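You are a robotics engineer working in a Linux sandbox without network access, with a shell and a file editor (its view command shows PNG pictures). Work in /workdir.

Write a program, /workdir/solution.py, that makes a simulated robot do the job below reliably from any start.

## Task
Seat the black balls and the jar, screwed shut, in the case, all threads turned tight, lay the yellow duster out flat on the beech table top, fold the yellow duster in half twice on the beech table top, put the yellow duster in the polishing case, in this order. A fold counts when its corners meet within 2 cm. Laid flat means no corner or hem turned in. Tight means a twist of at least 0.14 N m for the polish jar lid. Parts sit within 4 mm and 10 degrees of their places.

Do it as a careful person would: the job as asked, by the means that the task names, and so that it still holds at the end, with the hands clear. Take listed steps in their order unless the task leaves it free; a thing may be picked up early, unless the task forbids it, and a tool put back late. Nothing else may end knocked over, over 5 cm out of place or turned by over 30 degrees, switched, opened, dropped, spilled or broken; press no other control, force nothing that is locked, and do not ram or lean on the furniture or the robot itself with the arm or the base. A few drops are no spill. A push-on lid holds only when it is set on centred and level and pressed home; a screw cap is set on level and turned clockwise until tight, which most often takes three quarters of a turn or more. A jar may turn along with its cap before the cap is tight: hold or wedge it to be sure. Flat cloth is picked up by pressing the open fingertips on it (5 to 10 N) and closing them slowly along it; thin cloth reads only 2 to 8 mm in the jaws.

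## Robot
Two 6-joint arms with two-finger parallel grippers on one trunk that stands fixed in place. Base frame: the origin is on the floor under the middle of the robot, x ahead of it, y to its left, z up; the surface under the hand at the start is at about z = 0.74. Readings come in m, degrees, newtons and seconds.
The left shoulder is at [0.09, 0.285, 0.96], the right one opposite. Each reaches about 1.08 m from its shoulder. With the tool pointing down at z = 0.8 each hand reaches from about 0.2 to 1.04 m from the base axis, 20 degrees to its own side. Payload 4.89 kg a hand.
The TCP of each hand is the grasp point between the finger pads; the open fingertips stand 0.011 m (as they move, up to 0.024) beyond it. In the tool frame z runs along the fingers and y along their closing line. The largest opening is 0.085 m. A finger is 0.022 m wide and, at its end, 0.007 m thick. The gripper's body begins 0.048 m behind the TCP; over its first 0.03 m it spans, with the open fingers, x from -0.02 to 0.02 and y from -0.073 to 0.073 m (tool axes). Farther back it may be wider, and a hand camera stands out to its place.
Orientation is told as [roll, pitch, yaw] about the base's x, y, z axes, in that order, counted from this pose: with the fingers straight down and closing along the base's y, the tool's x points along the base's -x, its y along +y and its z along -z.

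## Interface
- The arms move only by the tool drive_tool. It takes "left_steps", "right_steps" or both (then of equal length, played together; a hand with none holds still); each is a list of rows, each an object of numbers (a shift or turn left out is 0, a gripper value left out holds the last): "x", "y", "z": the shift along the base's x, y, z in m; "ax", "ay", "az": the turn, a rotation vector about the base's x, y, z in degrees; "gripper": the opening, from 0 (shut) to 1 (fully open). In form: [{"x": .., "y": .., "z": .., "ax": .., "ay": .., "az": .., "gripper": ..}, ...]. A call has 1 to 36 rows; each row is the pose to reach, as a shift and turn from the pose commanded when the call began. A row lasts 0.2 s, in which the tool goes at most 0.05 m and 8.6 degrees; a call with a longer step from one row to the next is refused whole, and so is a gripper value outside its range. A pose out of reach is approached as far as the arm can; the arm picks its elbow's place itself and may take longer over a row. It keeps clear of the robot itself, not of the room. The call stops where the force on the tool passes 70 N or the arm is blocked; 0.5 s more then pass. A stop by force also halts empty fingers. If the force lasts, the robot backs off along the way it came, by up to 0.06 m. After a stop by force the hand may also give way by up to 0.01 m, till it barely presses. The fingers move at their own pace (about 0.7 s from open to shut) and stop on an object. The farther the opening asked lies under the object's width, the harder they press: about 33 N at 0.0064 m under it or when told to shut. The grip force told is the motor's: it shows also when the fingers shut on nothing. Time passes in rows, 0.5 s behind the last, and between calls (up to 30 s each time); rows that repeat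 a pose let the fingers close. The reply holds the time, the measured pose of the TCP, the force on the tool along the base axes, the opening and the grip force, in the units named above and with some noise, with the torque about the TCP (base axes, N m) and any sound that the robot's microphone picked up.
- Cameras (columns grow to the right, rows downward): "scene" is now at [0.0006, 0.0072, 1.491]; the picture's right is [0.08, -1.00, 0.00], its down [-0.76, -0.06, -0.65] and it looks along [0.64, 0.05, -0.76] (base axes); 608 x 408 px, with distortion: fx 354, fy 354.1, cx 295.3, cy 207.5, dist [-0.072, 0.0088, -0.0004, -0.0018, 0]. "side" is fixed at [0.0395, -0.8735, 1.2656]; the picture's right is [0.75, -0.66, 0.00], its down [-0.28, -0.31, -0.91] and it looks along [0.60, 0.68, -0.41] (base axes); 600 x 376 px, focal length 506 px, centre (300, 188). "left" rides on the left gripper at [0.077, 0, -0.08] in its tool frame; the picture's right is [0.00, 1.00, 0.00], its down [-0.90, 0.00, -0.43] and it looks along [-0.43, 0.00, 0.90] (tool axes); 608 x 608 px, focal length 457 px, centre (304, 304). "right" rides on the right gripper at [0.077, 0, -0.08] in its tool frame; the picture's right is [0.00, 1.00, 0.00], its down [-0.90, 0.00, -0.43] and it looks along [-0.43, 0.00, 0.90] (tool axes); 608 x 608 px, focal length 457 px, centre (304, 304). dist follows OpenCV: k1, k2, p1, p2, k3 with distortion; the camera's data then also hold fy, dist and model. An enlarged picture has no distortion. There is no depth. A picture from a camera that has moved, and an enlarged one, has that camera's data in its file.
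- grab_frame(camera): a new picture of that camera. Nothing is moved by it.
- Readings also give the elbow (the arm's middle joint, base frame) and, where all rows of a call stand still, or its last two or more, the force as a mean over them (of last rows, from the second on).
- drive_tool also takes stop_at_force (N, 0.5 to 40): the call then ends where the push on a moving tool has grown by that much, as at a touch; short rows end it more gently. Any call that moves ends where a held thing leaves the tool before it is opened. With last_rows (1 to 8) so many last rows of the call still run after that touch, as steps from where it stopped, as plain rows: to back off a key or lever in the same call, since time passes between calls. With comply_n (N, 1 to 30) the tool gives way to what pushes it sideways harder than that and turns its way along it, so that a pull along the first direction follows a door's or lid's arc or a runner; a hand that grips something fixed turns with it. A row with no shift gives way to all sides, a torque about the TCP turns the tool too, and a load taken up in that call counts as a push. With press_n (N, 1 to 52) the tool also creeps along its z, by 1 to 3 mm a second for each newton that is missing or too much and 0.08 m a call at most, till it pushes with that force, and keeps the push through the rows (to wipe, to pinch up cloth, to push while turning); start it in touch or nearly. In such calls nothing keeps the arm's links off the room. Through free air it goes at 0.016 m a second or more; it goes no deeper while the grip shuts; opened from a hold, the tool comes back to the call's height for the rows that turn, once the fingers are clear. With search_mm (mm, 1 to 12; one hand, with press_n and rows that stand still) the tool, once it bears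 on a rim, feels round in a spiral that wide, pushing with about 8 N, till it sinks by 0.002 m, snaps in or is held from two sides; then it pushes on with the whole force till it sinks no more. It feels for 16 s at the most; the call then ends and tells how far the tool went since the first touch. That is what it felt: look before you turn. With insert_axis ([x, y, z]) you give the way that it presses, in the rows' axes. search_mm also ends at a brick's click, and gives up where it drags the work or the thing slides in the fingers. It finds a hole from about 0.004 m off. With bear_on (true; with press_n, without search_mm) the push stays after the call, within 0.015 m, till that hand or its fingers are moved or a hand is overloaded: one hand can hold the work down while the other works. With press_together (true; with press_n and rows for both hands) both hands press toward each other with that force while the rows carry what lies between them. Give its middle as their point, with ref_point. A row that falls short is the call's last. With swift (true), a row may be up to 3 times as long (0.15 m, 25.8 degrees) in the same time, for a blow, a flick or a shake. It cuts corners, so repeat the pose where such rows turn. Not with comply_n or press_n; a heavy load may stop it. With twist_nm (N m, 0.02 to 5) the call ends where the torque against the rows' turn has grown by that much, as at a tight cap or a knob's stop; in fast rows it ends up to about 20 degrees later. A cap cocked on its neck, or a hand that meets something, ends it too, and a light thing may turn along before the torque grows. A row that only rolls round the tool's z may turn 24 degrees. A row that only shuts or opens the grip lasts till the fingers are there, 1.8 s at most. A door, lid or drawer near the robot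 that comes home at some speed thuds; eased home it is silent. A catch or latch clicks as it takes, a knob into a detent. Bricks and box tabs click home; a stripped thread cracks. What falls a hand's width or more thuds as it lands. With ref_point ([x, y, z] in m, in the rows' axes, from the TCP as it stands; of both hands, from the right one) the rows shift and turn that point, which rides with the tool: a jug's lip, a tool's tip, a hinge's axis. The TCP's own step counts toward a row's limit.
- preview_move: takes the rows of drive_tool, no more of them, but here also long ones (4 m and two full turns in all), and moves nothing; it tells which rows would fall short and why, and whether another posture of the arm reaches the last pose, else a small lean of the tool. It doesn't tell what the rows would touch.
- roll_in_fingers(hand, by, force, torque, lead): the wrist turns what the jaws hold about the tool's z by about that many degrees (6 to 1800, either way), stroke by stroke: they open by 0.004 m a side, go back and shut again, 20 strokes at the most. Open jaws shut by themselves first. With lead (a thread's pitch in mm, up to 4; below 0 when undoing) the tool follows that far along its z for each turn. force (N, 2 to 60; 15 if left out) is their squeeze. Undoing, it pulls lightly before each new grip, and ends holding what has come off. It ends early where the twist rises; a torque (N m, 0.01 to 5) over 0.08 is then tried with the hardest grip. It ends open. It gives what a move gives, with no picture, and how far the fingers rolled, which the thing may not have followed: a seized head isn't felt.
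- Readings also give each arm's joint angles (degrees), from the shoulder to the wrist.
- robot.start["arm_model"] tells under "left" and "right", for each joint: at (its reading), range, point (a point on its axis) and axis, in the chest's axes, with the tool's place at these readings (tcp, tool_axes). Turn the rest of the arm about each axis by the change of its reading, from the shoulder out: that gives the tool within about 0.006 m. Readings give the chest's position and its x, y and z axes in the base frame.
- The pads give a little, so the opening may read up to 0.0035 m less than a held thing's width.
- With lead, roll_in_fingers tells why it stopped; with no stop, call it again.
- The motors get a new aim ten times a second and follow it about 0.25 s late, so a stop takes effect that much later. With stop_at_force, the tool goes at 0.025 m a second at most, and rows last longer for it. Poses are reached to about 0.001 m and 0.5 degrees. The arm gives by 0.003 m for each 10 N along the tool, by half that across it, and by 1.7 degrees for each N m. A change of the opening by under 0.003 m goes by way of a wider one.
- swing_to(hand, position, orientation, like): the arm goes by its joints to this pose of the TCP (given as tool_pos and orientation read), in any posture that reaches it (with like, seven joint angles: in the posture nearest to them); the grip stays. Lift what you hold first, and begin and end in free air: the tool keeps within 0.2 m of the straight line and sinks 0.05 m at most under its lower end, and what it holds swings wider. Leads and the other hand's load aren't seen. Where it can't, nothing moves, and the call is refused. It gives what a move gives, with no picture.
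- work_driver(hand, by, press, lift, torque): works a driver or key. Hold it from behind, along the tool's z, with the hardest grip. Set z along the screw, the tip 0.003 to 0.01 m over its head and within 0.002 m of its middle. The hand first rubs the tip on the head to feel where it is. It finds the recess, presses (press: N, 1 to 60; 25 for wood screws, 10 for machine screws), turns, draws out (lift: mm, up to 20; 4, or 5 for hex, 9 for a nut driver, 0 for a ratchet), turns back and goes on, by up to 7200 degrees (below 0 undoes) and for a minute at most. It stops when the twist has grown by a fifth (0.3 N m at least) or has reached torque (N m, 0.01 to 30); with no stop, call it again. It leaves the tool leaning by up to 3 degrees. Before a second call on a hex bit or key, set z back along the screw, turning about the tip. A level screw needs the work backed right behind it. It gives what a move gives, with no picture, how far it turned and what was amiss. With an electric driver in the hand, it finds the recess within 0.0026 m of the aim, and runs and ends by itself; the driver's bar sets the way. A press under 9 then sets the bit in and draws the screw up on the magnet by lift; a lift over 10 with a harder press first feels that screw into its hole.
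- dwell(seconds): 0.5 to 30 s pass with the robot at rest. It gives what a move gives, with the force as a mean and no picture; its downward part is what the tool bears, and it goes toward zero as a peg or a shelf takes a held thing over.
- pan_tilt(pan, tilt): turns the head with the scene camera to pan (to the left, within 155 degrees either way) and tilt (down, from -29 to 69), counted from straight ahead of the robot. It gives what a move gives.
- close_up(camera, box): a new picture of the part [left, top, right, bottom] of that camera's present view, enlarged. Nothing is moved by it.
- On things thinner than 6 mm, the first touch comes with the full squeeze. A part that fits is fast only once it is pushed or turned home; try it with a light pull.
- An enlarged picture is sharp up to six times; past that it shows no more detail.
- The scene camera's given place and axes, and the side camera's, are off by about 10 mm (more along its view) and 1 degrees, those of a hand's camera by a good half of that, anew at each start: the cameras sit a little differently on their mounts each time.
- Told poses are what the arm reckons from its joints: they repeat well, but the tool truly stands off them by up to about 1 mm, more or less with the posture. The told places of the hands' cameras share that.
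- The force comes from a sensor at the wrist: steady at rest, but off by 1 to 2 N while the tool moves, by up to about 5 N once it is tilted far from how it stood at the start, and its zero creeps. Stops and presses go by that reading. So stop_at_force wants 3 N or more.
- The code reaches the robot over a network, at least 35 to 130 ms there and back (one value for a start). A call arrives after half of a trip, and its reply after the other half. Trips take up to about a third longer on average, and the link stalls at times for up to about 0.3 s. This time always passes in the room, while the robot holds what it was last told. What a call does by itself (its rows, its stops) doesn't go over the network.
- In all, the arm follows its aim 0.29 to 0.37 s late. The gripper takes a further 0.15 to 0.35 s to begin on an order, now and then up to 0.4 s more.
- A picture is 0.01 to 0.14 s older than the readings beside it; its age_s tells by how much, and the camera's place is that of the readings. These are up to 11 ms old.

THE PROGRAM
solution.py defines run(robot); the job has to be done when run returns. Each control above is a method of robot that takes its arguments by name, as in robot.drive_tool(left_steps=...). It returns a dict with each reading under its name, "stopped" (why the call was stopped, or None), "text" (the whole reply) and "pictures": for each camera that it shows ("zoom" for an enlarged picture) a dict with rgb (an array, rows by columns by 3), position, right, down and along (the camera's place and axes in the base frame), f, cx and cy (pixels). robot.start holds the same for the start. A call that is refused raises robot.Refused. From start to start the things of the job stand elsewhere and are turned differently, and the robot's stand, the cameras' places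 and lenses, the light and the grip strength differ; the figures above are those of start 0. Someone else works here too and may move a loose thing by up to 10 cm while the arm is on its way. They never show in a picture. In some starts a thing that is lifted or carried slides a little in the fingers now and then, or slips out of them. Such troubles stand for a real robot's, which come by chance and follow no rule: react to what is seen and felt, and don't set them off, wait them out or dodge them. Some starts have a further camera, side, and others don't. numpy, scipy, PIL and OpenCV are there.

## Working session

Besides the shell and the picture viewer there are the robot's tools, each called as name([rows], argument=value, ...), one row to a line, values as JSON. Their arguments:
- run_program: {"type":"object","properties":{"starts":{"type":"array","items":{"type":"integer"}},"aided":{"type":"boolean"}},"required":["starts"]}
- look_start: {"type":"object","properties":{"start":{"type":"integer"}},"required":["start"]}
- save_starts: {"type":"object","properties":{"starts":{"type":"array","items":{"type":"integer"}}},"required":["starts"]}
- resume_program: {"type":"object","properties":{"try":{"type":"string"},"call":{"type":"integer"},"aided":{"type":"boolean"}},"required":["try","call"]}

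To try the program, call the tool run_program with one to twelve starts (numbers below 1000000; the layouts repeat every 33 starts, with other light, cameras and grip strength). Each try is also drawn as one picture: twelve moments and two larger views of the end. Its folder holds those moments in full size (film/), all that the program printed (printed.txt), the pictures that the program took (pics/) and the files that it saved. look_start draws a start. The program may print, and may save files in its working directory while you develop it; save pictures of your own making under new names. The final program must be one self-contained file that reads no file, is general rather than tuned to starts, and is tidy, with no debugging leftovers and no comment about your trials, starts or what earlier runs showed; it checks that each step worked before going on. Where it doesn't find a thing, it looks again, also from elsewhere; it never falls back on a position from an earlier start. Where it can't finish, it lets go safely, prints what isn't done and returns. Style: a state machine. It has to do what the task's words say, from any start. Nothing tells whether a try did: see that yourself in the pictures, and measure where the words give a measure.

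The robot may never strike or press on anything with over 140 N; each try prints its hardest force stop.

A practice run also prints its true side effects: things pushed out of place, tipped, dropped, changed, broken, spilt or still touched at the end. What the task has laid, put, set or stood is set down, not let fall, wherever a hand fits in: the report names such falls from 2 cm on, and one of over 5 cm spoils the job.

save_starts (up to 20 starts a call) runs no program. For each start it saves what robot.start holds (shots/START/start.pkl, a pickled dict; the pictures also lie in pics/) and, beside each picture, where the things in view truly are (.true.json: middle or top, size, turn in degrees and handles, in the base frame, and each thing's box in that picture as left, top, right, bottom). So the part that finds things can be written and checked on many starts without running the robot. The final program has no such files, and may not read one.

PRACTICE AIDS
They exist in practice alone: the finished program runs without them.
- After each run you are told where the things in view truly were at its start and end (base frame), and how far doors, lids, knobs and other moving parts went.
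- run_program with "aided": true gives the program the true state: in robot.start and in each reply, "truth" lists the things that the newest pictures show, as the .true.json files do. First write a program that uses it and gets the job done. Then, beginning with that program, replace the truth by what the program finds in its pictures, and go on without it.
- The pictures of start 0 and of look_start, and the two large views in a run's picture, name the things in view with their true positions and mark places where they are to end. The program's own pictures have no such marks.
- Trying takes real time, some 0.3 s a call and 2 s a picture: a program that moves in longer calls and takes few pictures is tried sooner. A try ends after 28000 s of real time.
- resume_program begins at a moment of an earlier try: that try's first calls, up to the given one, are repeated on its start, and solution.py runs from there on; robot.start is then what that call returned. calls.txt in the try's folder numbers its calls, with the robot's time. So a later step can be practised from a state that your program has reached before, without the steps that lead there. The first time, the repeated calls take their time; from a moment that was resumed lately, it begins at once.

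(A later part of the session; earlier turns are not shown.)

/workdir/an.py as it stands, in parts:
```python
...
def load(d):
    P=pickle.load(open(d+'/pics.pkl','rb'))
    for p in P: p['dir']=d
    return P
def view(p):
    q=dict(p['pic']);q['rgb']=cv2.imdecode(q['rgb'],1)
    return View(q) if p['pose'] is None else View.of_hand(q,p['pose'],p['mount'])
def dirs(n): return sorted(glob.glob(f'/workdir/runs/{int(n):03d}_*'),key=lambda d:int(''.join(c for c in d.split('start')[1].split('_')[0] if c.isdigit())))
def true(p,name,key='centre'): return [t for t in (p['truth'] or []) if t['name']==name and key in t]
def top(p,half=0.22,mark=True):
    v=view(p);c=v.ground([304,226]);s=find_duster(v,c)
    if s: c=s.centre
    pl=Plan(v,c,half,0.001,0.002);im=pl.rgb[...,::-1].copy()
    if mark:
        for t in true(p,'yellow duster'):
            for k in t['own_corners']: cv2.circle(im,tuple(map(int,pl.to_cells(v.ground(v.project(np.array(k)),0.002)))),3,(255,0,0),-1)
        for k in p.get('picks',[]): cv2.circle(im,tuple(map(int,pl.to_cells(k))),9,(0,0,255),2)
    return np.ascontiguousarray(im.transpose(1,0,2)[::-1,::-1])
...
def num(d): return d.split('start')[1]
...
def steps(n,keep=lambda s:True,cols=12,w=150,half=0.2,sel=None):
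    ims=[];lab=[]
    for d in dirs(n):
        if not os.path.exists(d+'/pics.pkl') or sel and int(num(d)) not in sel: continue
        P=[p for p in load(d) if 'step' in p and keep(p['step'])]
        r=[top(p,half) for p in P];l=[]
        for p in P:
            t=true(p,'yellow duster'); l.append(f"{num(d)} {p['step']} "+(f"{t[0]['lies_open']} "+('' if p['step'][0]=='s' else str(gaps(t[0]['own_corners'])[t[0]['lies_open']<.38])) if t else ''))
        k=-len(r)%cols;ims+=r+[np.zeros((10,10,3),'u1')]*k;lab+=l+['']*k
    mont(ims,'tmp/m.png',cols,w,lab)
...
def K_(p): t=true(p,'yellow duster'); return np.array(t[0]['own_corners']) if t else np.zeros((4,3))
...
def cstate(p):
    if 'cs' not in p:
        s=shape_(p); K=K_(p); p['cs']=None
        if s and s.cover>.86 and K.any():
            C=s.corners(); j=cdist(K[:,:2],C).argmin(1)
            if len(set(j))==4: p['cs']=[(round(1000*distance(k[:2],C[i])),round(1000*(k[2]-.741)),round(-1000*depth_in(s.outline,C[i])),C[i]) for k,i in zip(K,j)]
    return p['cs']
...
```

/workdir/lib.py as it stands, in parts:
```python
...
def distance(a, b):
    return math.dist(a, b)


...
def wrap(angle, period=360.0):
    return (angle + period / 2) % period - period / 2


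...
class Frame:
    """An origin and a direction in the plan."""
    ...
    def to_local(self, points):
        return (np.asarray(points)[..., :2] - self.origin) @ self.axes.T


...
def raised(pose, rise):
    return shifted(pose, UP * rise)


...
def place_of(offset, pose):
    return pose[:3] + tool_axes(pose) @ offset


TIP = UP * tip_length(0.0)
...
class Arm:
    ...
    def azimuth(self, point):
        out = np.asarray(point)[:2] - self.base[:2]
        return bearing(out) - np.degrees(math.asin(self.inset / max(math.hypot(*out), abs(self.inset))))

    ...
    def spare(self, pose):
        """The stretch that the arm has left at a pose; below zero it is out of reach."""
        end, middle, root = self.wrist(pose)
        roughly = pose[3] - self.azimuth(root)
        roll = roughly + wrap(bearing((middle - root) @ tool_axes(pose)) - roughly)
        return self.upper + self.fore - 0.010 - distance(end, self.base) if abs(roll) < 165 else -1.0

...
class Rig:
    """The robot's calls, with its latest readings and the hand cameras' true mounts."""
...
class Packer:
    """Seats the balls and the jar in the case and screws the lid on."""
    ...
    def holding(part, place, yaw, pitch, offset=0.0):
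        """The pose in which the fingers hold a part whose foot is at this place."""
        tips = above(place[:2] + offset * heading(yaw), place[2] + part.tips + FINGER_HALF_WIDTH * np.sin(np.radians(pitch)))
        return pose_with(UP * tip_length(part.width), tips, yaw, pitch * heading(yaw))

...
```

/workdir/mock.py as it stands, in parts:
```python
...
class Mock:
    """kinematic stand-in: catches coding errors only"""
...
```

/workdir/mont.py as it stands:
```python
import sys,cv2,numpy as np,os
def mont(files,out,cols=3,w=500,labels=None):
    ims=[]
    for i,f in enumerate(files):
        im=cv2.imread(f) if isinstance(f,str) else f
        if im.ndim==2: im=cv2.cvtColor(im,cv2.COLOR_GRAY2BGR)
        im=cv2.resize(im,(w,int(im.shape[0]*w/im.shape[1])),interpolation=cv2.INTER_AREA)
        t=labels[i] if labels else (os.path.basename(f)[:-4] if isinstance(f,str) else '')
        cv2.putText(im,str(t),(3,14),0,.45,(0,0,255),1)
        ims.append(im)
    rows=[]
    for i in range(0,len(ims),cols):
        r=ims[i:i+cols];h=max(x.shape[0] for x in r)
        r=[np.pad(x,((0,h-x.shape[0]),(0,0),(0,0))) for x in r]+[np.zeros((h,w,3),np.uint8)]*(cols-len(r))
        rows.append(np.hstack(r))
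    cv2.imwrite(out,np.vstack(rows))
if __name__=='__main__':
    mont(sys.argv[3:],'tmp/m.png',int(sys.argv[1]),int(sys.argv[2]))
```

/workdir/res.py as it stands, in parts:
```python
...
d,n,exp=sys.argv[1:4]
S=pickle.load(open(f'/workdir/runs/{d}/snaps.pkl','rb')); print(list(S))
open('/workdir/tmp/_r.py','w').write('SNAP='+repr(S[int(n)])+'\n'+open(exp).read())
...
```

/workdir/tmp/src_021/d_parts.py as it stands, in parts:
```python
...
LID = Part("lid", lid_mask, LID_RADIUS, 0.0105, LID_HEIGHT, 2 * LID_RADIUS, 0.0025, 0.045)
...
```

View /workdir/tmp/m.png

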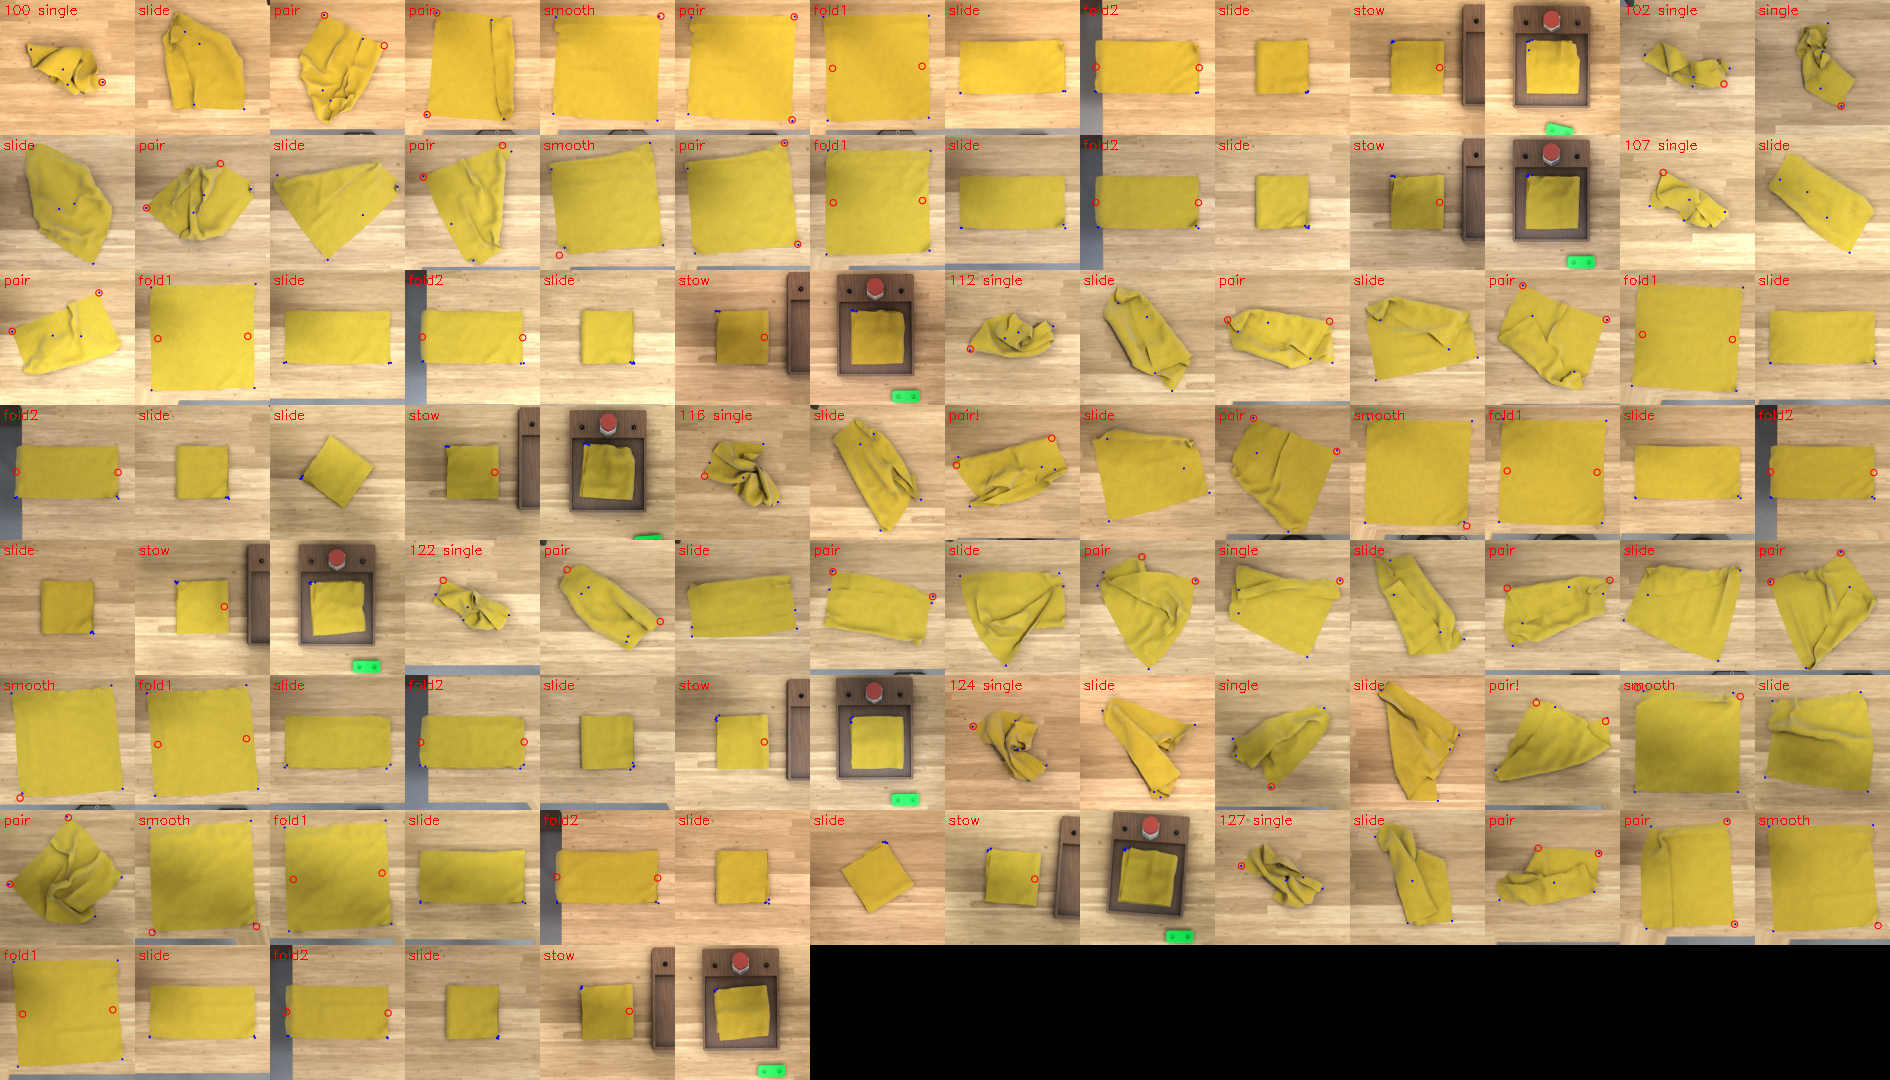

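```bash
cd /workdir && cat > tmp/c3.py <<'E'
from an import *
import os
for d in dirs(int(os.environ['N'])):
    P=[p for p in load(d) if p['tag'] in('duster','laid') and p['truth']]
    I=[i for i,p in enumerate(P) if p.get('op')=='fold1']
    if not I: continue
    p=P[I[-1]]; print(num(d),'flat',true(p,'yellow duster')[0]['lies_open'],[c[:3] for c in cstate(p) or []],[('F' if k[0]>0 else 'N')+('L' if k[1]>0 else 'R') for k in K_(p)-K_(p).mean(0)])
    for a,p in zip(P[I[-1]:],P[I[-1]+1:]):
        if p.get('op')=='slide' and p['folds']==2 or num(d) not in os.environ['S'].split(): continue
        K=K_(p); print('    ',p.get('op',p['tag']),str(np.round((K-[*np.median(K[:,:2],0),.74])*1000).astype(int).tolist()).replace(', ',','))
E
N=43 S="100 102 105 112 122 124 116" python3 - < tmp/c3.py; grep -h "hover\|grasp" runs/043_start116/log.txt | head -16 | cut -c1-170; grep -h -A1 "turned\|twist" runs/043_start130/log.txt | grep "turned\|twist" | cut -c1-330;  grep -h "turned" runs/043_start1*/log.txt | grep True | awk '{printf "%d ",$4}'
```

```text
100 flat 1.0 [(6, 0, 5), (3, 0, 4), (5, 1, 6), (4, 0, 1)] ['FR', 'NR', 'NL', 'FL']
     slide [[2,-150,1],[2,-144,2],[-2,144,4],[-4,146,1]]
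     fold2 [[0,-150,1],[-1,-143,2],[3,143,-7],[0,142,-11]]
     laid [[-1,-1,1],[-1,6,2],[4,-3,2],[1,1,4]]
     stow [[0,1,1],[0,-5,2],[-3,3,2],[1,-1,5]]
     duster [[-24,1,6],[1,-1,6],[0,5,6],[5,-10,7]]
102 flat 0.97 [(6, 5, 0), (5, 0, 6), (4, 0, 5), (10, 15, 8)] ['FR', 'FL', 'NL', 'NR']
     slide [[-1,-150,1],[0,140,1],[0,144,1],[8,-140,19]]
     fold2 [[-2,-148,1],[0,137,-11],[0,139,-12],[6,-137,19]]
     laid [[-6,-4,1],[6,7,12],[2,-4,16],[-2,4,13]]
     stow [[6,4,1],[-2,-6,14],[-1,3,18],[1,-3,13]]
     duster [[1,5,6],[0,-10,18],[-1,-1,22],[-3,1,19]]
105 flat 0.99 [(11, 15, 8), (7, 16, 4), (8, 2, 4), (3, 1, 2)] ['NR', 'NL', 'FL', 'FR']
     slide [[1,-142,17],[0,142,18],[-1,146,1],[-6,-150,2]]
     fold2 [[0,-138,17],[5,141,20],[-1,138,-16],[-9,-145,3]]
     laid [[-4,0,13],[24,13,3],[3,0,9],[-10,-5,2]]
     stow [[0,3,11],[-20,-10,3],[-1,-3,13],[6,6,2]]
     duster [[-2,7,14],[-24,-7,8],[3,-7,14],[4,10,8]]
107 flat 0.99 [(3, 0, 3), (6, 0, 7), (7, 0, -1), (2, 0, 1)] ['NL', 'FL', 'FR', 'NR']
112 flat 0.99 [(2, 0, 1), (6, 1, 6), (4, 1, -1), (5, 12, 5)] ['NL', 'FL', 'FR', 'NR']
     slide [[0,146,3],[1,144,1],[-1,-152,1],[5,-144,14]]
     fold2 [[-1,146,-7],[1,142,-11],[-3,-148,1],[3,-142,14]]
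     laid [[1,-1,11],[3,8,17],[-5,-5,1],[-1,1,11]]
     stow [[0,1,10],[0,-6,10],[4,5,1],[1,-1,10]]
     duster [[-1,7,15],[-5,-9,14],[1,-3,6],[0,3,14]]
116 flat 0.98 [(5, 0, 0), (8, 0, 8), (3, 1, 4), (3, 0, 4)] ['FR', 'NR', 'NL', 'FL']
     slide [[-1,-152,3],[5,-144,4],[1,145,7],[-1,144,1]]
     fold2 [[-2,-149,3],[3,-142,5],[1,145,-2],[-1,143,-6]]
     laid [[-4,-4,1],[1,1,2],[2,-1,6],[-1,5,7]]
     stow [[3,5,1],[-3,0,2],[-1,0,7],[0,-4,8]]
     duster [[3,-1,6],[-3,1,7],[0,3,13],[1,-14,13]]
119 flat 0.98 [(2, 3, 4), (4, -1, 7), (8, 0, 5), (8, 1, 7)] ['NR', 'NL', 'FL', 'FR']
122 flat 0.97 [(5, 0, 6), (9, 13, 6), (2, 3, 2), (9, 1, 4)] ['NR', 'NL', 'FL', 'FR']
     slide [[4,-150,1],[3,139,15],[-4,149,1],[-7,-139,1]]
     fold2 [[5,-147,1],[3,142,13],[-2,137,-22],[-6,-137,1]]
     laid [[0,-6,1],[10,-3,4],[-1,4,31],[-11,3,1]]
     stow [[-1,4,1],[-6,1,3],[1,-1,16],[10,-7,1]]
     duster [[-4,1,7],[-7,-1,8],[6,-6,18],[4,1,6]]
124 flat 0.97 [(6, 0, 8), (4, 1, 2), (3, 3, -1), (5, 7, 6)] ['NL', 'FL', 'FR', 'NR']
     slide [[3,144,1],[-1,144,1],[-2,-152,1],[1,-144,11]]
     fold2 [[3,140,-12],[-2,139,-12],[-2,-150,1],[1,-140,11]]
     laid [[10,-4,11],[1,6,9],[-2,-6,1],[0,4,10]]
     stow [[-7,4,12],[1,-5,11],[2,5,1],[0,-4,11]]
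     duster [[-4,3,20],[4,-13,16],[-1,1,6],[1,-1,15]]
127 flat 0.98 [(7, 2, 4), (2, 1, 3), (4, 0, 3), (4, 0, 7)] ['FR', 'FL', 'NL', 'NR']
#45 t70.8 grasp ball [0.5789, -0.449, 0.0] right -15.1817 -0.1817 0 0.0000 0.0313
#47 t73.7 hover [0.5786, -0.4485, 0.0]
#62 t97.3 grasp ball [0.697, -0.3805, 0.02] right 29.7578 -0.2422 0 0.0000 0.0014
#64 t101.2 hover
#70 t108.6 grasp ball [0.6974, -0.3787, 0.02] right 59.8440 -0.1560 0 0.0000 0.0050
#72 t113.3 hover
#78 t121.4 grasp ball [0.6966, -0.3796, 0.02] right 29.8752 -0.1248 0 0.0000 0.0010
#80 t125.5 hover
#86 t132.8 grasp ball [0.6962, -0.3796, 0.02] right 59.7985 -0.2015 0 0.0000 0.0050
#88 t137.2 hover
#94 t145.2 grasp ball [0.6974, -0.3791, 0.02] right 59.8610 -0.1390 0 0.0000 0.0050
#96 t149.6 hover
#102 t157.7 grasp ball [0.697, -0.3784, 0.02] right 59.7844 -0.2156 0 0.0000 0.0050
#104 t162.2 hover
#113 t174.2 grasp ball [0.3855, -0.2292, 0.0] right 14.8011 -0.1989 0 0.0000 0.0209
#115 t177.0 hover [0.3853, -0.2291, 0.0]
#154 t241.8   . drive_tool {'right_steps': 14, 'press_n': 6, 'insert_axis': [0, 0, -1], 'twist_nm': 0.18} r [0.9968, -0.1779, 0.8124] [-39.6, 23.6, -19.3] w 0.0408 g 40.8000 F [-3.1, -2.4, 5.0] Tz 0.1600 
#154 t241.8 turned 80.1455 False
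#158 t252.7   . drive_tool {'right_steps': 14, 'press_n': 6, 'insert_axis': [0, 0, -1], 'twist_nm': 0.18} r [0.9971, -0.1778, 0.8094] [-39.8, 23.3, -19.3] w 0.0408 g 41.2000 F [-2.5, -1.3, 1.1] Tz 0.2000 stopped in row 14 (right hand): the torque grew by the amount asked; the commanded pose is now the measured one
#158 t252.7 turned 160.4854 True
#159 t257.7   . drive_tool {'right_steps': 27, 'ref_point': [0.008580735041220033, -0.006807625340305601, -0.024399999999999977], 'press_n': 16, 'insert_axis': [0, 0, -1], 'twist_nm': 0.28} r [0.9986, -0.1761, 0.8086] [-50.7, 20.1, -23.7] w 0.0408 g 41.1000 F [-0.2, -1.5, 14.5] Tz 0.2200 right hand out of reach, approached as fa
#163 t267.5   . drive_tool {'right_steps': 14, 'press_n': 6, 'insert_axis': [0, 0, -1], 'twist_nm': 0.18} r [0.9954, -0.1881, 0.8035] [18.8, 28.1, 9.4] w 0.0408 g 40.7000 F [-1.9, -1.6, 1.8] Tz -0.1600 stopped in row 6 (right hand): the torque grew by the amount asked; the commanded pose is now the measured one
#163 t267.5 turned 182.1555 True
#164 t271.2   . drive_tool {'right_steps': 27, 'ref_point': [0.010280735041220068, 0.003492374659694375, -0.01849999999999996], 'press_n': 16, 'insert_axis': [0, 0, -1], 'twist_nm': 0.28} r [0.9954, -0.1867, 0.8032] [14.6, 29.0, 7.3] w 0.0408 g 40.4000 F [-1.9, 0.1, 3.8] Tz -0.0600 stopped in row 16 (right hand): the torque grew
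443 442 444 444 445 438 444 444 442 443 444 441 160 182 
```

```bash
cd /workdir && sed -n '/grasp lid/,/STATE INSPECT/p' runs/043_start130/log.txt | grep -v "grab_frame\|dwell\|left_steps" | sed "s/'insert_axis': \[0, 0, -1\]//; s/'ref_point': \[[^]]*\]//; s/drive_tool//; s/'right_steps'//; s/; the commanded.*//" | cut -c1-260; echo; for s in 124 112 119 100; do grep -h "grasp lid" runs/043_start$s/log.txt | cut -c1-100; grep -h "twist" runs/043_start$s/log.txt | sed 's/.* r \[/[/; s/stopped in//; s/(right hand).*//'; done; python3 - <<'E'
from an import *
for s in ('130','124','100'):
    P=load('runs/043_start'+s)
    print(s,[(p['n'],[(t['centre'],t.get('turn',t.get('turned'))) for t in true(p,'polish jar lid')]) for p in P if p['tag'] in('brought lid','case')][-4:-1])
P=load('runs/043_start116'); Q=load('runs/043_start130')
ims=[view(p).rgb[...,::-1].copy() for p in [p for p in P if p['n'] in(62,64)]+[p for p in Q if p['tag'] in('brought lid','case') and p['n']>140][:2]]
mont(ims,'tmp/m.png',4,400)
print(true(Q[-1],'polish jar lid'),[t for p in Q for t in true(p,'polish jar lid')][-1])
E
```

```text
#141 t215.4 grasp lid [0.824, -0.3584, 0.0] right 0.3774 0.3774 30 0.0000 0.0280
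#143 t218.6 hover [0.8219, -0.3584, 0.0]
#144 t220.0   .  {: 2} r [0.811, -0.3584, 0.7971] [0.1, 30.0, 0.2] w 0.0572 g 0.0000 F [-2.0, -0.2, 1.7] Tz 0.0000 
#145 t222.3   .  {: 8, 'stop_at_force': 5} r [0.8109, -0.3586, 0.7675] [0.7, 29.9, -0.0] w 0.0572 g 0.0000 F [-1.7, -0.6, 1.8] Tz 0.0100 
#146 t224.4   .  {: 4} r [0.8108, -0.3586, 0.7677] [0.7, 29.9, -0.0] w 0.0408 g 40.3000 F [-1.9, -0.5, 2.2] Tz 0.0000 
#148 t229.7   .  {: 22} r [0.9945, -0.1842, 0.8215] [0.0, 30.2, 0.1] w 0.0404 g 40.9000 F [-2.0, -0.2, 1.6] Tz -0.0200 
#149 t229.7 slide [0.0, 1.0] 0.8282
#150 t231.6   .  {: 5, 'stop_at_force': 8} r [0.9942, -0.1839, 0.814] [0.1, 30.3, 0.2] w 0.0404 g 40.8000 F [-1.2, 0.2, 2.8] Tz -0.0400 stopped in row 5 (right hand): the force on the tool changed by as much as was asked
#151 t232.9   .  {: 1} r [0.994, -0.185, 0.814] [0.1, 30.3, 0.2] w 0.0532 g 0.0000 F [-2.0, 0.6, 1.7] Tz -0.0700 
#152 t236.5   .  {: 14} r [0.9975, -0.191, 0.8128] [40.5, 23.1, 19.3] w 0.0532 g 0.1000 F [-0.7, 1.1, 1.5] Tz -0.1100 
#153 t238.2   .  {: 2} r [0.9977, -0.1912, 0.8132] [40.5, 22.6, 19.3] w 0.0408 g 40.8000 F [-1.0, 0.8, 2.0] Tz -0.1000 
#154 t241.8   .  {: 14, 'press_n': 6, , 'twist_nm': 0.18} r [0.9968, -0.1779, 0.8124] [-39.6, 23.6, -19.3] w 0.0408 g 40.8000 F [-3.1, -2.4, 5.0] Tz 0.1600 
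#154 t241.8 turned 80.1455 False
#155 t243.5   .  {: 1} r [0.9969, -0.178, 0.8124] [-39.6, 23.5, -19.3] w 0.0532 g 0.1000 F [-2.6, -1.0, 0.7] Tz 0.1500 
#156 t247.1   .  {: 14} r [0.9969, -0.1915, 0.8099] [40.6, 22.9, 19.0] w 0.0532 g 0.1000 F [-0.4, 0.8, 1.4] Tz -0.0900 
#157 t248.8   .  {: 2} r [0.9968, -0.1916, 0.8099] [40.6, 22.9, 19.0] w 0.0408 g 40.5000 F [-0.7, 0.7, 1.6] Tz -0.0900 
#158 t252.7   .  {: 14, 'press_n': 6, , 'twist_nm': 0.18} r [0.9971, -0.1778, 0.8094] [-39.8, 23.3, -19.3] w 0.0408 g 41.2000 F [-2.5, -1.3, 1.1] Tz 0.2000 stopped in row 14 (right hand): the torque grew by the amount asked
#158 t252.7 turned 160.4854 True
#159 t257.7   .  {: 27, , 'press_n': 16, , 'twist_nm': 0.28} r [0.9986, -0.1761, 0.8086] [-50.7, 20.1, -23.7] w 0.0408 g 41.1000 F [-0.2, -1.5, 14.5] Tz 0.2200 right hand out of reach, approached as far as the arm can: row 21 (row 21: joint 3 at its end (1 is 
#160 t259.8   .  {: 1} r [0.9987, -0.176, 0.8087] [-50.6, 20.1, -23.7] w 0.0536 g 0.0000 F [-2.9, -1.2, 0.2] Tz 0.2000 
#161 t263.5   .  {: 14} r [0.9974, -0.1922, 0.8034] [39.9, 22.7, 18.3] w 0.0536 g 0.0000 F [-1.1, 0.8, 1.9] Tz -0.1100 
#162 t265.8   .  {: 2} r [0.9972, -0.1919, 0.8035] [40.4, 22.6, 18.5] w 0.0408 g 40.9000 F [-0.9, 1.0, 2.0] Tz -0.1100 
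#163 t267.5   .  {: 14, 'press_n': 6, , 'twist_nm': 0.18} r [0.9954, -0.1881, 0.8035] [18.8, 28.1, 9.4] w 0.0408 g 40.7000 F [-1.9, -1.6, 1.8] Tz -0.1600 stopped in row 6 (right hand): the torque grew by the amount asked
#163 t267.5 turned 182.1555 True
#164 t271.2   .  {: 27, , 'press_n': 16, , 'twist_nm': 0.28} r [0.9954, -0.1867, 0.8032] [14.6, 29.0, 7.3] w 0.0408 g 40.4000 F [-1.9, 0.1, 3.8] Tz -0.0600 stopped in row 16 (right hand): the torque grew by the amount asked
#165 t272.9   .  {: 2} r [0.996, -0.1866, 0.8023] [14.7, 28.9, 7.3] w 0.0548 g 0.0000 F [-1.3, -0.1, 1.4] Tz -0.0400 
#166 t274.3   .  {: 3} r [0.9958, -0.187, 0.8424] [14.7, 28.9, 7.3] w 0.0548 g 0.1000 F [-1.3, 0.4, 1.0] Tz -0.0900 
#169 t277.1 case [0.9158, -0.1791] -2.9892 0.6614
#169 t277.1 STATE INSPECT

#114 t169.3 grasp lid [0.7234, -0.5265, 0.0] right -15.1959 -0.1959 0 0.0000 0.0450
#129 t190.9 grasp lid [0.7699, -0.4868, 0.0] right -60.1322 -0.1322 0 0.0000 0.0170
[0.9555, -0.3357, 0.8098] [-40.0, 0.0, -0.1] w 0.0408 g 30.0000 F [-1.4, 2.4, 4.7] Tz 0.0400 
[0.9553, -0.3359, 0.8067] [-40.4, 0.0, -0.3] w 0.0412 g 29.9000 F [-1.0, 0.9, 6.5] Tz 0.0500 
[0.9553, -0.3361, 0.8068] [-40.3, 0.3, 0.1] w 0.0412 g 29.7000 F [1.8, -0.3, 7.1] Tz 0.0500 
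[0.9551, -0.3358, 0.8069] [-39.9, -0.2, -0.1] w 0.0404 g 29.3000 F [0.1, -0.6, 5.0] Tz 0.0300 
[0.9553, -0.3365, 0.8067] [-40.1, 0.3, 0.0] w 0.0412 g 29.3000 F [-0.2, -0.1, 5.2] Tz 0.0400 
[0.9558, -0.3359, 0.8074] [-3.8, 0.2, -0.0] w 0.0408 g 29.7000 F [-0.1, 0.0, 0.1] Tz -0.0100  row 9 
[0.9564, -0.3365, 0.8048] [-21.0, 0.2, -0.3] w 0.0404 g 30.5000 F [-4.8, 0.0, 16.6] Tz 0.2600 
[0.955, -0.3355, 0.8026] [38.6, -0.3, -0.1] w 0.0408 g 29.7000 F [0.3, 0.1, -0.7] Tz 0.0000  row 2 
[0.955, -0.3355, 0.8026] [34.3, -0.1, -0.1] w 0.0408 g 30.0000 F [-0.2, -0.6, 2.1] Tz 0.0200  row 15 
#106 t162.6 grasp lid [0.7702, -0.6598, 0.0] right -29.9312 0.0688 0 0.0000 0.0181
[0.9554, -0.4348, 0.8101] [-39.9, 0.2, -0.1] w 0.0413 g 35.2000 F [-1.0, 0.3, 6.1] Tz 0.0400 
[0.9551, -0.4348, 0.8065] [-40.0, -0.1, -0.0] w 0.0403 g 34.4000 F [-2.0, -2.4, 4.8] Tz 0.0300 
[0.9554, -0.435, 0.8075] [-40.1, 0.1, 0.0] w 0.0408 g 34.5000 F [0.9, -2.4, 4.5] Tz 0.0500 
[0.9548, -0.4344, 0.807] [-40.1, 0.2, -0.1] w 0.0413 g 32.7000 F [-1.4, -0.8, 5.2] Tz 0.0300 
[0.9551, -0.4345, 0.8068] [-40.3, -0.2, -0.2] w 0.0408 g 35.1000 F [-2.1, 1.2, 5.8] Tz 0.0500 
[0.9553, -0.434, 0.8073] [3.3, 0.1, 0.1] w 0.0408 g 32.1000 F [0.0, 0.3, 0.2] Tz 0.0200  row 8 
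[0.9559, -0.4345, 0.8068] [-11.2, 0.3, -0.3] w 0.0408 g 32.4000 F [-0.8, 0.3, 3.1] Tz -0.0100  row 27 
#106 t166.7 grasp lid [0.6729, -0.1794, 0.0] right 44.7922 -0.2078 10 0.0000 0.0150
[0.952, -0.1819, 0.8114] [-40.3, 7.6, -6.7] w 0.0411 g 30.3000 F [-0.2, -0.8, 6.4] Tz 0.0400 
[0.9525, -0.1818, 0.808] [-40.0, 8.1, -6.4] w 0.0407 g 30.7000 F [0.0, 0.1, 5.9] Tz 0.0500 
[0.9525, -0.1828, 0.8074] [-40.1, 7.8, -6.4] w 0.0407 g 28.8000 F [-0.8, 0.9, 5.5] Tz 0.0500 
[0.9523, -0.1826, 0.808] [-40.3, 8.0, -6.5] w 0.0411 g 30.3000 F [0.0, -3.1, 6.9] Tz 0.0200 
[0.9524, -0.1824, 0.8082] [-40.1, 7.8, -6.1] w 0.0405 g 30.8000 F [-0.2, -0.9, 5.5] Tz 0.0500 
[0.9515, -0.1838, 0.8083] [-5.1, 10.3, -1.1] w 0.0407 g 31.1000 F [-0.1, 0.0, 0.0] Tz 0.0100  row 9 
[0.952, -0.1831, 0.8077] [-16.2, 10.2, -3.3] w 0.0411 g 31.0000 F [-0.7, -0.3, 2.8] Tz 0.0100  row 23 
#103 t157.1 grasp lid [0.5861, -0.0316, 0.0] right 29.6779 -0.3221 0 0.0000 0.0290
[0.8054, -0.2353, 0.8102] [-40.3, -0.1, -0.1] w 0.0413 g 35.2000 F [-1.9, -0.5, 7.5] Tz 0.0200 
[0.8053, -0.2358, 0.807] [-40.4, 0.0, 0.0] w 0.0406 g 37.7000 F [-1.6, 2.3, 5.2] Tz 0.0300 
[0.8052, -0.2355, 0.8066] [-40.3, -0.1, -0.0] w 0.0403 g 37.8000 F [-1.9, 1.7, 5.5] Tz 0.0400 
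[0.8057, -0.2361, 0.8069] [-40.1, -0.1, 0.1] w 0.0413 g 38.0000 F [-1.7, -0.1, 5.4] Tz 0.0300 
[0.8055, -0.2363, 0.8068] [-40.2, 0.3, -0.3] w 0.0406 g 38.3000 F [1.6, -2.5, 6.8] Tz 0.0200 
[0.8054, -0.2356, 0.8069] [-4.5, 0.2, 0.3] w 0.0406 g 38.0000 F [0.4, -0.1, -0.5] Tz 0.0000  row 9 
[0.8056, -0.2358, 0.8065] [-15.3, 0.4, 0.1] w 0.0406 g 37.0000 F [-0.5, -1.0, 2.1] Tz -0.0400  row 23 
130 [(135, [([0.823, -0.358, 0.746], None)]), (138, [([0.823, -0.358, 0.746], None)]), (149, [([1.007, -0.185, 0.8], None)])]
124 [(360, [([0.955, -0.335, 0.788], None)]), (372, [([0.955, -0.335, 0.788], None)]), (384, [([0.955, -0.335, 0.788], None)])]
100 [(142, [([0.805, -0.235, 0.788], None)]), (286, [([0.805, -0.235, 0.788], None)]), (299, [([0.805, -0.235, 0.788], None)])]
[{'name': 'polish jar lid', 'centre': [1.007, -0.184, 0.79], 'size': [0.041, 0.041, 0.012], 'yaw': -120.0, 'tilt': 0, 'foot_top_z': [0.784, 0.796]}] {'name': 'polish jar lid', 'centre': [1.007, -0.184, 0.79], 'size': [0.041, 0.041, 0.012], 'yaw': -120.0, 'tilt': 0, 'foot_top_z': [0.784, 0.796]}
```

View /workdir/tmp/m.png

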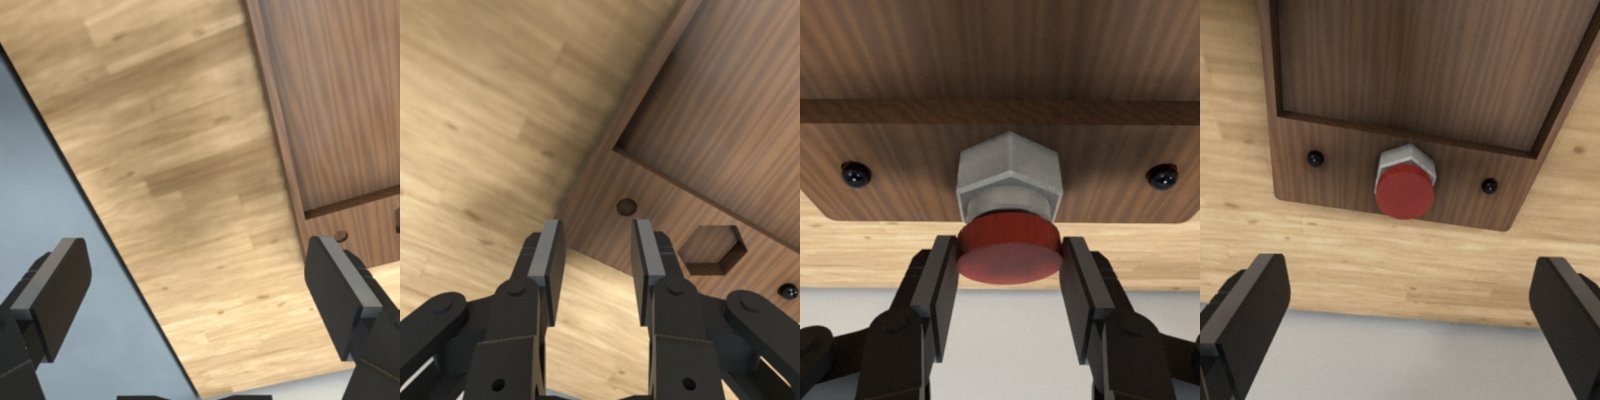

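```bash
cd /workdir && cat src/d_parts.py; python3 - <<'E'
from an import *
from mock import Mock
rig=Rig(Mock(31)); arm=rig.arms['right']
for seat in ([1.007,-.184],[.956,-.185],[1.03,-.184]):
  for st in (40,25,15):
    for rises in ((0,.06),(0,.02)):
        o=[]
        for c in range(-30,31,10):
            o.append(next((p for p in range(0,41,2) if all(arm.spare(raised(Packer.holding(LID,np.r_[seat,LID.seated],arm.azimuth(seat)+c+s,p),r))>=0 for s in(-st,0,st) for r in rises)),None))
        print(seat,st,rises,o)
E
grep -h "Setback" runs/0{18,22,30,43}*/printed.txt | sed 's/row [0-9]*//' | grep -v "duster\|fold" | cut -c1-110 | sort | uniq -c
```

```text
# ---------------------------------------------------------------- the case and the parts in pictures

def hexagon(centre, flats, corner_bearing):
    return ring(centre, flats / np.sqrt(3), 6, corner_bearing)


def case_rims():
    """Points along the case's outer edge and its tray's rim, and the ways outward from them."""
    figures = rectangle(CASE_HALF), TRAY_AT + rectangle(TRAY_HALF)
    marks = [(point, heading(bearing(b - a) + 90)) for figure in figures
             for a, b in zip(figure, np.roll(figure, 1, axis=0))
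             for point in np.linspace(a, b, int(distance(a, b) / 0.003))[1:-1]]
    return np.moveaxis(marks, 1, 0)


RIM_POINTS, RIM_OUTWARD = case_rims()


def rim_contrast(view, case, spread):
    """How much lighter the picture is just outside the case's rims than just inside them."""
    outer, inner = (above(case.to_base(RIM_POINTS + side * RIM_OUTWARD), CASE_HEIGHT) for side in (spread, -spread))
    shown = view.shows(outer)
    step = np.log((view.sample(outer) + 8) / (view.sample(inner) + 8))
    return np.tanh(np.maximum(step[shown], 0) / 0.6).sum() / max(shown.sum(), 100)


def fit_case(view, case):
    """The case's frame near a rough one, and how clearly its rims show there."""
    def moved(change):
        return Frame(case.origin + change[:2] / 1000, case.angle + change[2] / 2)

    trials = np.array(list(itertools.product(range(-12, 13, 3), range(-9, 10, 3), (-5, 0, 5))), float)
    change = max(trials, key=lambda trial: rim_contrast(view, moved(trial), 0.0025))
    for spread in (0.002, 0.0007):
        simplex = change + np.vstack([np.zeros(3), np.eye(3)]) * spread * 600
        change = minimize(lambda trial: -rim_contrast(view, moved(trial), spread), change, method="Nelder-Mead",
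                          options={"initial_simplex": simplex, "xatol": 0.05, "fatol": 0.001}).x
    return moved(change), rim_contrast(view, moved(change), 0.0012)


def find_case(view, table):
    """The case's frame, with x toward its pocket, if a view shows all of it; else None."""
    plan = Plan(view, table.origin, 0.7, 0.002, CASE_HEIGHT)
    walnut = plan.seen & (plan.light < -0.55) & (abs(plan.red - 0.14) < 0.16) & (abs(plan.yellow + 0.02) < 0.18)
    for outline in plan.blobs(walnut, speck=0.014, crack=0.006):
        box, half = box_around(outline, table.angle)
        if abs(np.sort(half)[::-1] - CASE_HALF).max() < 0.015:
            lengthwise = box.angle + 90 * (half[1] > half[0])
            case, clarity = max((fit_case(view, Frame(box.origin, wrap(lengthwise + turn))) for turn in (0, 180)),
                                key=lambda fit: fit[1])
            DBG.log("case", case.origin, case.angle, clarity)  #DBG
            if clarity > 0.33:
                return case
    return None


def ball_mask(plan):
    ground = ndimage.grey_closing(plan.light, size=int(0.02 / plan.scale))
    black = (plan.light < -0.8) & (plan.red + plan.yellow < -0.2) & (plan.red > -0.5)
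    return ndimage.binary_fill_holes(black | (ground > -0.5) & (plan.light < ground - 0.7))


def polish_mask(plan):
    return (plan.light > -1.7) & (abs(plan.red - 0.04) < 0.125) & (plan.yellow < -0.15)


def lid_mask(plan):
    return plan.red > 0.33


# A part is found by a round mark of one colour: its mask, its radius, and how high over the part's foot it lies.
# The fingers take the part where it has this width, with their tips at this height over its foot.
Part = namedtuple("Part", "name mask radius mark height width tips seated")
BALL = Part("ball", ball_mask, 0.0057, 0.007, 2 * BALL_RADIUS, 2 * BALL_RADIUS, 0.0018, 0.0156)
JAR = Part("jar", polish_mask, POLISH_RADIUS, JAR_HEIGHT, JAR_HEIGHT, JAR_FLATS, 0.019, 0.005)
LID = Part("lid", lid_mask, LID_RADIUS, 0.0105, LID_HEIGHT, 2 * LID_RADIUS, 0.0025, 0.045)


def find_marks(view, part, centre, half, foot=0.0):
    """The places, nearest the centre first, where a view shows such a part, if its foot is at this height."""
    plan = Plan(view, centre, half, min(half / 250, 0.001), foot + part.mark)
    places = []
    for outline in plan.blobs(plan.seen & part.mask(plan), speck=0.5 * part.radius, crack=0.002):
        size = np.sqrt(area(outline) / np.pi)
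        place = centroid(outline)
        spokes = np.linalg.norm(outline - place, axis=1)
        if 0.7 < size / part.radius < 1.35 and spokes.min() > 0.55 * spokes.max():
            around = ring(place, 1.15 * size + 0.001)
            walled = plan.at((plan.red < -0.08) & (plan.light > -1.5), around).mean() > 0.25
            if plan.at(plan.seen, around).all() and (walled or part is not JAR):
                places.append(place)
    return sorted(places, key=lambda place: distance(place, centre[:2]))


def on_rest(view, place):
    """Whether a ball lies on the green rest."""
    plan = Plan(view, place, 0.03, 0.001, BALL_RADIUS)
    return plan.at(plan.red < -0.55, ring(place, 0.012)).mean() > 0.5


def jar_corner(view, place, foot=0.0):
    """The bearing of one of the six corners of the jar."""
    plan = Plan(view, place, 0.05, 0.0003, foot + JAR_SHOULDER)
    pale = np.clip(-(plan.yellow + 0.12) / 0.08, -1, 1)

    def agreement(angle):
        edges = np.vstack([above(hexagon(place, JAR_FLATS, angle), foot + height) for height in (0, JAR_SHOULDER)])
        return pale[plan.inside(hull(view.ground(view.project(edges), foot + JAR_SHOULDER)))].sum()

    return float(np.argmax(ndimage.gaussian_filter1d([agreement(angle) for angle in range(60)], 2.0, mode="wrap")))


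def slide_between(before, after, rim, search=30):
    """By how many pixels a held part, with this rim in the first view, has moved in the second."""
    first, second = (np.float32(np.pad(tones(view.rgb) * (0.15, 1, 1), [(search, search)] * 2 + [(0, 0)], "edge"))
                     for view in (before, after))
    left, top, width, height = cv2.boundingRect(before.project(rim))
    fit = cv2.matchTemplate(second[top:, left:][:height + 2 * search, :width + 2 * search],
                            first[top + search:, left + search:][:height, :width], cv2.TM_CCOEFF_NORMED)
    DBG.log("slide", np.subtract(cv2.minMaxLoc(fit)[3], search), fit.max())  #DBG
    return distance(cv2.minMaxLoc(fit)[3], (search, search))
[1.007, -0.184] 40 (0, 0.06) [None, None, 34, 26, 22, 28, 40]
[1.007, -0.184] 40 (0, 0.02) [None, None, 32, 24, 22, 26, 36]
[1.007, -0.184] 25 (0, 0.06) [None, 30, 24, 20, 18, 20, 24]
[1.007, -0.184] 25 (0, 0.02) [None, 28, 22, 18, 18, 20, 24]
[1.007, -0.184] 15 (0, 0.06) [30, 24, 20, 18, 18, 18, 20]
[1.007, -0.184] 15 (0, 0.02) [28, 22, 18, 16, 16, 18, 20]
[0.956, -0.185] 40 (0, 0.06) [32, 14, 10, 8, 8, 10, 12]
[0.956, -0.185] 40 (0, 0.02) [22, 12, 8, 6, 6, 6, 8]
[0.956, -0.185] 25 (0, 0.06) [12, 10, 8, 6, 6, 8, 8]
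[0.956, -0.185] 25 (0, 0.02) [10, 8, 6, 6, 6, 6, 6]
[0.956, -0.185] 15 (0, 0.06) [10, 8, 6, 6, 6, 6, 8]
[0.956, -0.185] 15 (0, 0.02) [8, 6, 6, 4, 4, 6, 6]
[1.03, -0.184] 40 (0, 0.06) [None, None, None, 36, 30, 38, None]
[1.03, -0.184] 40 (0, 0.02) [None, None, None, 34, 28, 36, None]
[1.03, -0.184] 25 (0, 0.06) [None, None, 32, 26, 24, 28, 34]
[1.03, -0.184] 25 (0, 0.02) [None, 40, 30, 26, 24, 26, 32]
[1.03, -0.184] 15 (0, 0.06) [None, 32, 26, 24, 22, 24, 28]
[1.03, -0.184] 15 (0, 0.02) [40, 30, 26, 22, 22, 24, 26]
      1 Setback in finding the case: the case is not in sight
      1 Setback in screwing the jar shut: stopped in  (right hand): the held thing left the tool; the commanded pose i
      2 Setback in screwing the jar shut: the lid is not held as it should be
      1 Setback in seating the balls: no loose ball is in sight
      1 Setback in seating the balls: stopped in  (right hand): the held thing left the tool; the commanded pose is no
      6 Setback in seating the balls: the ball is no longer where it was seen
     15 Setback in seating the balls: the ball is out of reach
     12 Setback in seating the jar: no loose jar is in sight
      3 Setback in seating the jar: stopped in  (right hand): the held thing left the tool; the commanded pose is now 
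      1 Setback in seating the jar: the case's rims do not show
      1 Setback in seating the jar: the jar is no longer where it was seen
      2 Setback in seating the jar: the jar slid in the fingers
```

```bash
cd /workdir && cat > tmp/c5.py <<'E'
from an import *
import os
for d in dirs(int(os.environ['N'])):
    P=[p for p in load(d) if p['tag']=='duster' and p['truth']]; H=['']*4
    for p in P:
        K=K_(p); cs=cstate(p) if p['folds']==0 else None
        for i in range(4):
            if cs: H[i]+=' %s%d'%('F' if K[i,0]>K[:,0].mean() else 'N',cs[i][1])+('*' if cs[i][0]>13 else '')
            if p.get('op') in('single','pair','smooth') and cdist([K[i,:2]],p['picks']).min()<.035: H[i]+=' '+{'single':'s','pair':'p','smooth':'m'}[p['op']]
            if p.get('op')=='fold1': H[i]+=' f'
    print(num(d),' |'.join(H))
E
N=43 python3 - < tmp/c5.py
```

```text
100  N0 N0 p F0 f | s N0 N0 N0 f | p F1 F1 N1 f | p p F0 m F0 p F0 f
102  N11 N11 p F5 f | p p F6 F6 p F0 f | p F0 F0 N0 f | s N17* m N14 N15 f
105  p N10* p F0 f s p N15 f | s p F5* N0 f N16 f | p F0 s N3 f p F2 f | p p N4 p p F2 f p F1 f
107  N0 f | p F0 f | p F0 f | N0 f
109  p p F0* F0* s p | s p p N3 m N5 s s p | N5 N4 p s | s p F6* m F11 s p
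112  N0 f | p F1 f | p F1 f | s N12 f
116  p F0 F0 f | p N3* m N0 f | N1 N1 f | p F0 F0 f
119  p N0 N0 N0 f p F2 F3 N3 f | N5 m N5 N5 f s p F0* m F0* N-1 f | p F2 F0 p F0 f s N0 N1 p F0 f p | s p p F2* m F3 p F2 f N0 m N0 p F1 f
122  p N0 N0 f | p s N16* m N13 f | p p F3 F3 f | p p F1 F1 f
124  p F0* m N0 m N0 f | N0 p F1 F1 f | s N6 p F3 F3 f | s p F4* m N6 m N7 f
127  p F2 F2 f | p p F1 F1 f | N0 N0 f | s N0 m N0 f
130  p p N-9 m N0 | p p p p F2* m F9 | s s p p s p F6* m F5 p | s p p N8 m N8 p
```

```bash
cd /workdir && python3 - <<'E'
from an import *
ims=[];lab=[]
for d in dirs(43):
    P=[p for p in load(d) if p['tag']=='duster' and p['truth']]; S=list(pickle.load(open(d+'/snaps.pkl','rb')).values())[0]; site=Frame(*S['site'])
    for a,b in zip(P,P[1:]):
        if a.get('op')=='pair' and b['cover']>.84:
            K=site.to_local(K_(b)); K=K[np.argsort(-K[:,0])]
            print(num(d),b['n'],'pickerr',np.round(1000*cdist(a['picks'],K_(a)[:,:2]).min(1)),'span',round(1000*distance(*a['picks'])),'ends',[(np.round(site.to_local(place_of(TIP,e))*1000).astype(int).tolist(),round(wrap(e[3]+90-site.angle,180)),round(np.linalg.norm(e[4:]))) for e in a['ends']],str(np.round(K*1000).astype(int).tolist()).replace(' ',''))
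            if b.get('op')!='fold1': ims.append(top(b,.19)); lab.append(f"{num(d)} {b['n']}")
mont(ims,'tmp/m.png',6,260,lab)
E
```

```text
100 211 pickerr [2. 1.] span 287 ends [([100, 121], 20, 0), ([97, -141], 10, 0)] [[121,-146],[118,144],[-154,152],[-173,-141]]
100 240 pickerr [4. 2.] span 291 ends [([100, -123], -20, 0), ([102, 121], 20, 10)] [[124,-150],[121,147],[-163,-150],[-171,135]]
102 268 pickerr [ 2. 31.] span 240 ends [([101, 96], 20, 0), ([99, -99], -20, 0)] [[148,-147],[77,128],[-137,-182],[-143,89]]
102 297 pickerr [2. 2.] span 288 ends [([100, -122], -20, 10), ([102, 120], 20, 0)] [[127,138],[124,-150],[-154,-143],[-166,142]]
105 209 pickerr [ 6. 29.] span 257 ends [([103, 104], 20, 0), ([104, -103], -20, 0)] [[123,-105],[122,120],[-154,149],[-154,-78]]
105 239 pickerr [24.  2.] span 260 ends [([101, 107], 20, 0), ([102, -106], -20, 0)] [[127,-126],[121,107],[-142,110],[-158,-113]]
105 296 pickerr [38.  3.] span 233 ends [([101, -93], -20, 10), ([103, 91], 20, 0)] [[144,121],[83,-85],[-130,192],[-170,-89]]
105 316 pickerr [4. 4.] span 280 ends [([100, 118], 20, 0), ([99, -118], -20, 0)] [[127,146],[126,-148],[-158,-158],[-167,130]]
105 433 pickerr [2. 1.] span 280 ends [([98, 120], 20, 0), ([100, -118], -20, 0)] [[128,150],[121,-143],[-153,157],[-164,-123]]
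107 191 pickerr [1. 2.] span 267 ends [([101, 111], 20, 0), ([102, -110], -20, 0)] [[131,-145],[121,150],[-163,-142],[-169,149]]
109 308 pickerr [5. 9.] span 206 ends [([99, 82], 20, 34), ([97, -86], -20, 0)] [[90,-66],[90,124],[-176,-132],[-180,157]]
112 220 pickerr [0. 2.] span 254 ends [([99, 106], 20, 0), ([101, -104], -20, 0)] [[132,144],[117,-147],[-160,166],[-174,-124]]
116 284 pickerr [2. 3.] span 252 ends [([100, 103], 20, 0), ([102, -102], -20, 0)] [[129,144],[123,-148],[-161,-125],[-163,153]]
119 223 pickerr [31.  1.] span 266 ends [([98, -113], -20, 14), ([101, 110], 20, 10)] [[129,122],[113,-134],[-152,170],[-179,-119]]
119 269 pickerr [2. 4.] span 269 ends [([100, 112], 20, 0), ([99, -113], -20, 14)] [[123,137],[100,-147],[-167,166],[-192,-123]]
119 340 pickerr [7. 3.] span 260 ends [([104, 104], 20, 0), ([104, -104], -20, 16)] [[102,-126],[83,139],[-177,136],[-187,-151]]
119 390 pickerr [2. 0.] span 224 ends [([100, 90], 20, 0), ([103, -83], -35, 16)] [[97,-149],[73,143],[-191,-170],[-201,122]]
122 330 pickerr [0. 1.] span 214 ends [([100, 84], 20, 0), ([98, -88], -20, 0)] [[139,-138],[116,142],[-153,-171],[-161,110]]
124 255 pickerr [ 4. 11.] span 202 ends [([97, 84], 20, 0), ([97, -82], -20, 0)] [[135,118],[133,-133],[-147,-146],[-147,142]]
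124 302 pickerr [4. 4.] span 250 ends [([100, 103], 20, 0), ([109, -89], -50, 2)] [[131,-141],[112,144],[-158,-149],[-179,131]]
127 206 pickerr [1. 1.] span 289 ends [([100, -122], -20, 0), ([100, 122], 20, 10)] [[123,-149],[120,144],[-152,-159],[-175,132]]
130 522 pickerr [9. 4.] span 236 ends [([102, 94], 20, 0), ([101, -94], -20, 32)] [[72,140],[34,-133],[-200,129],[-213,-154]]
```

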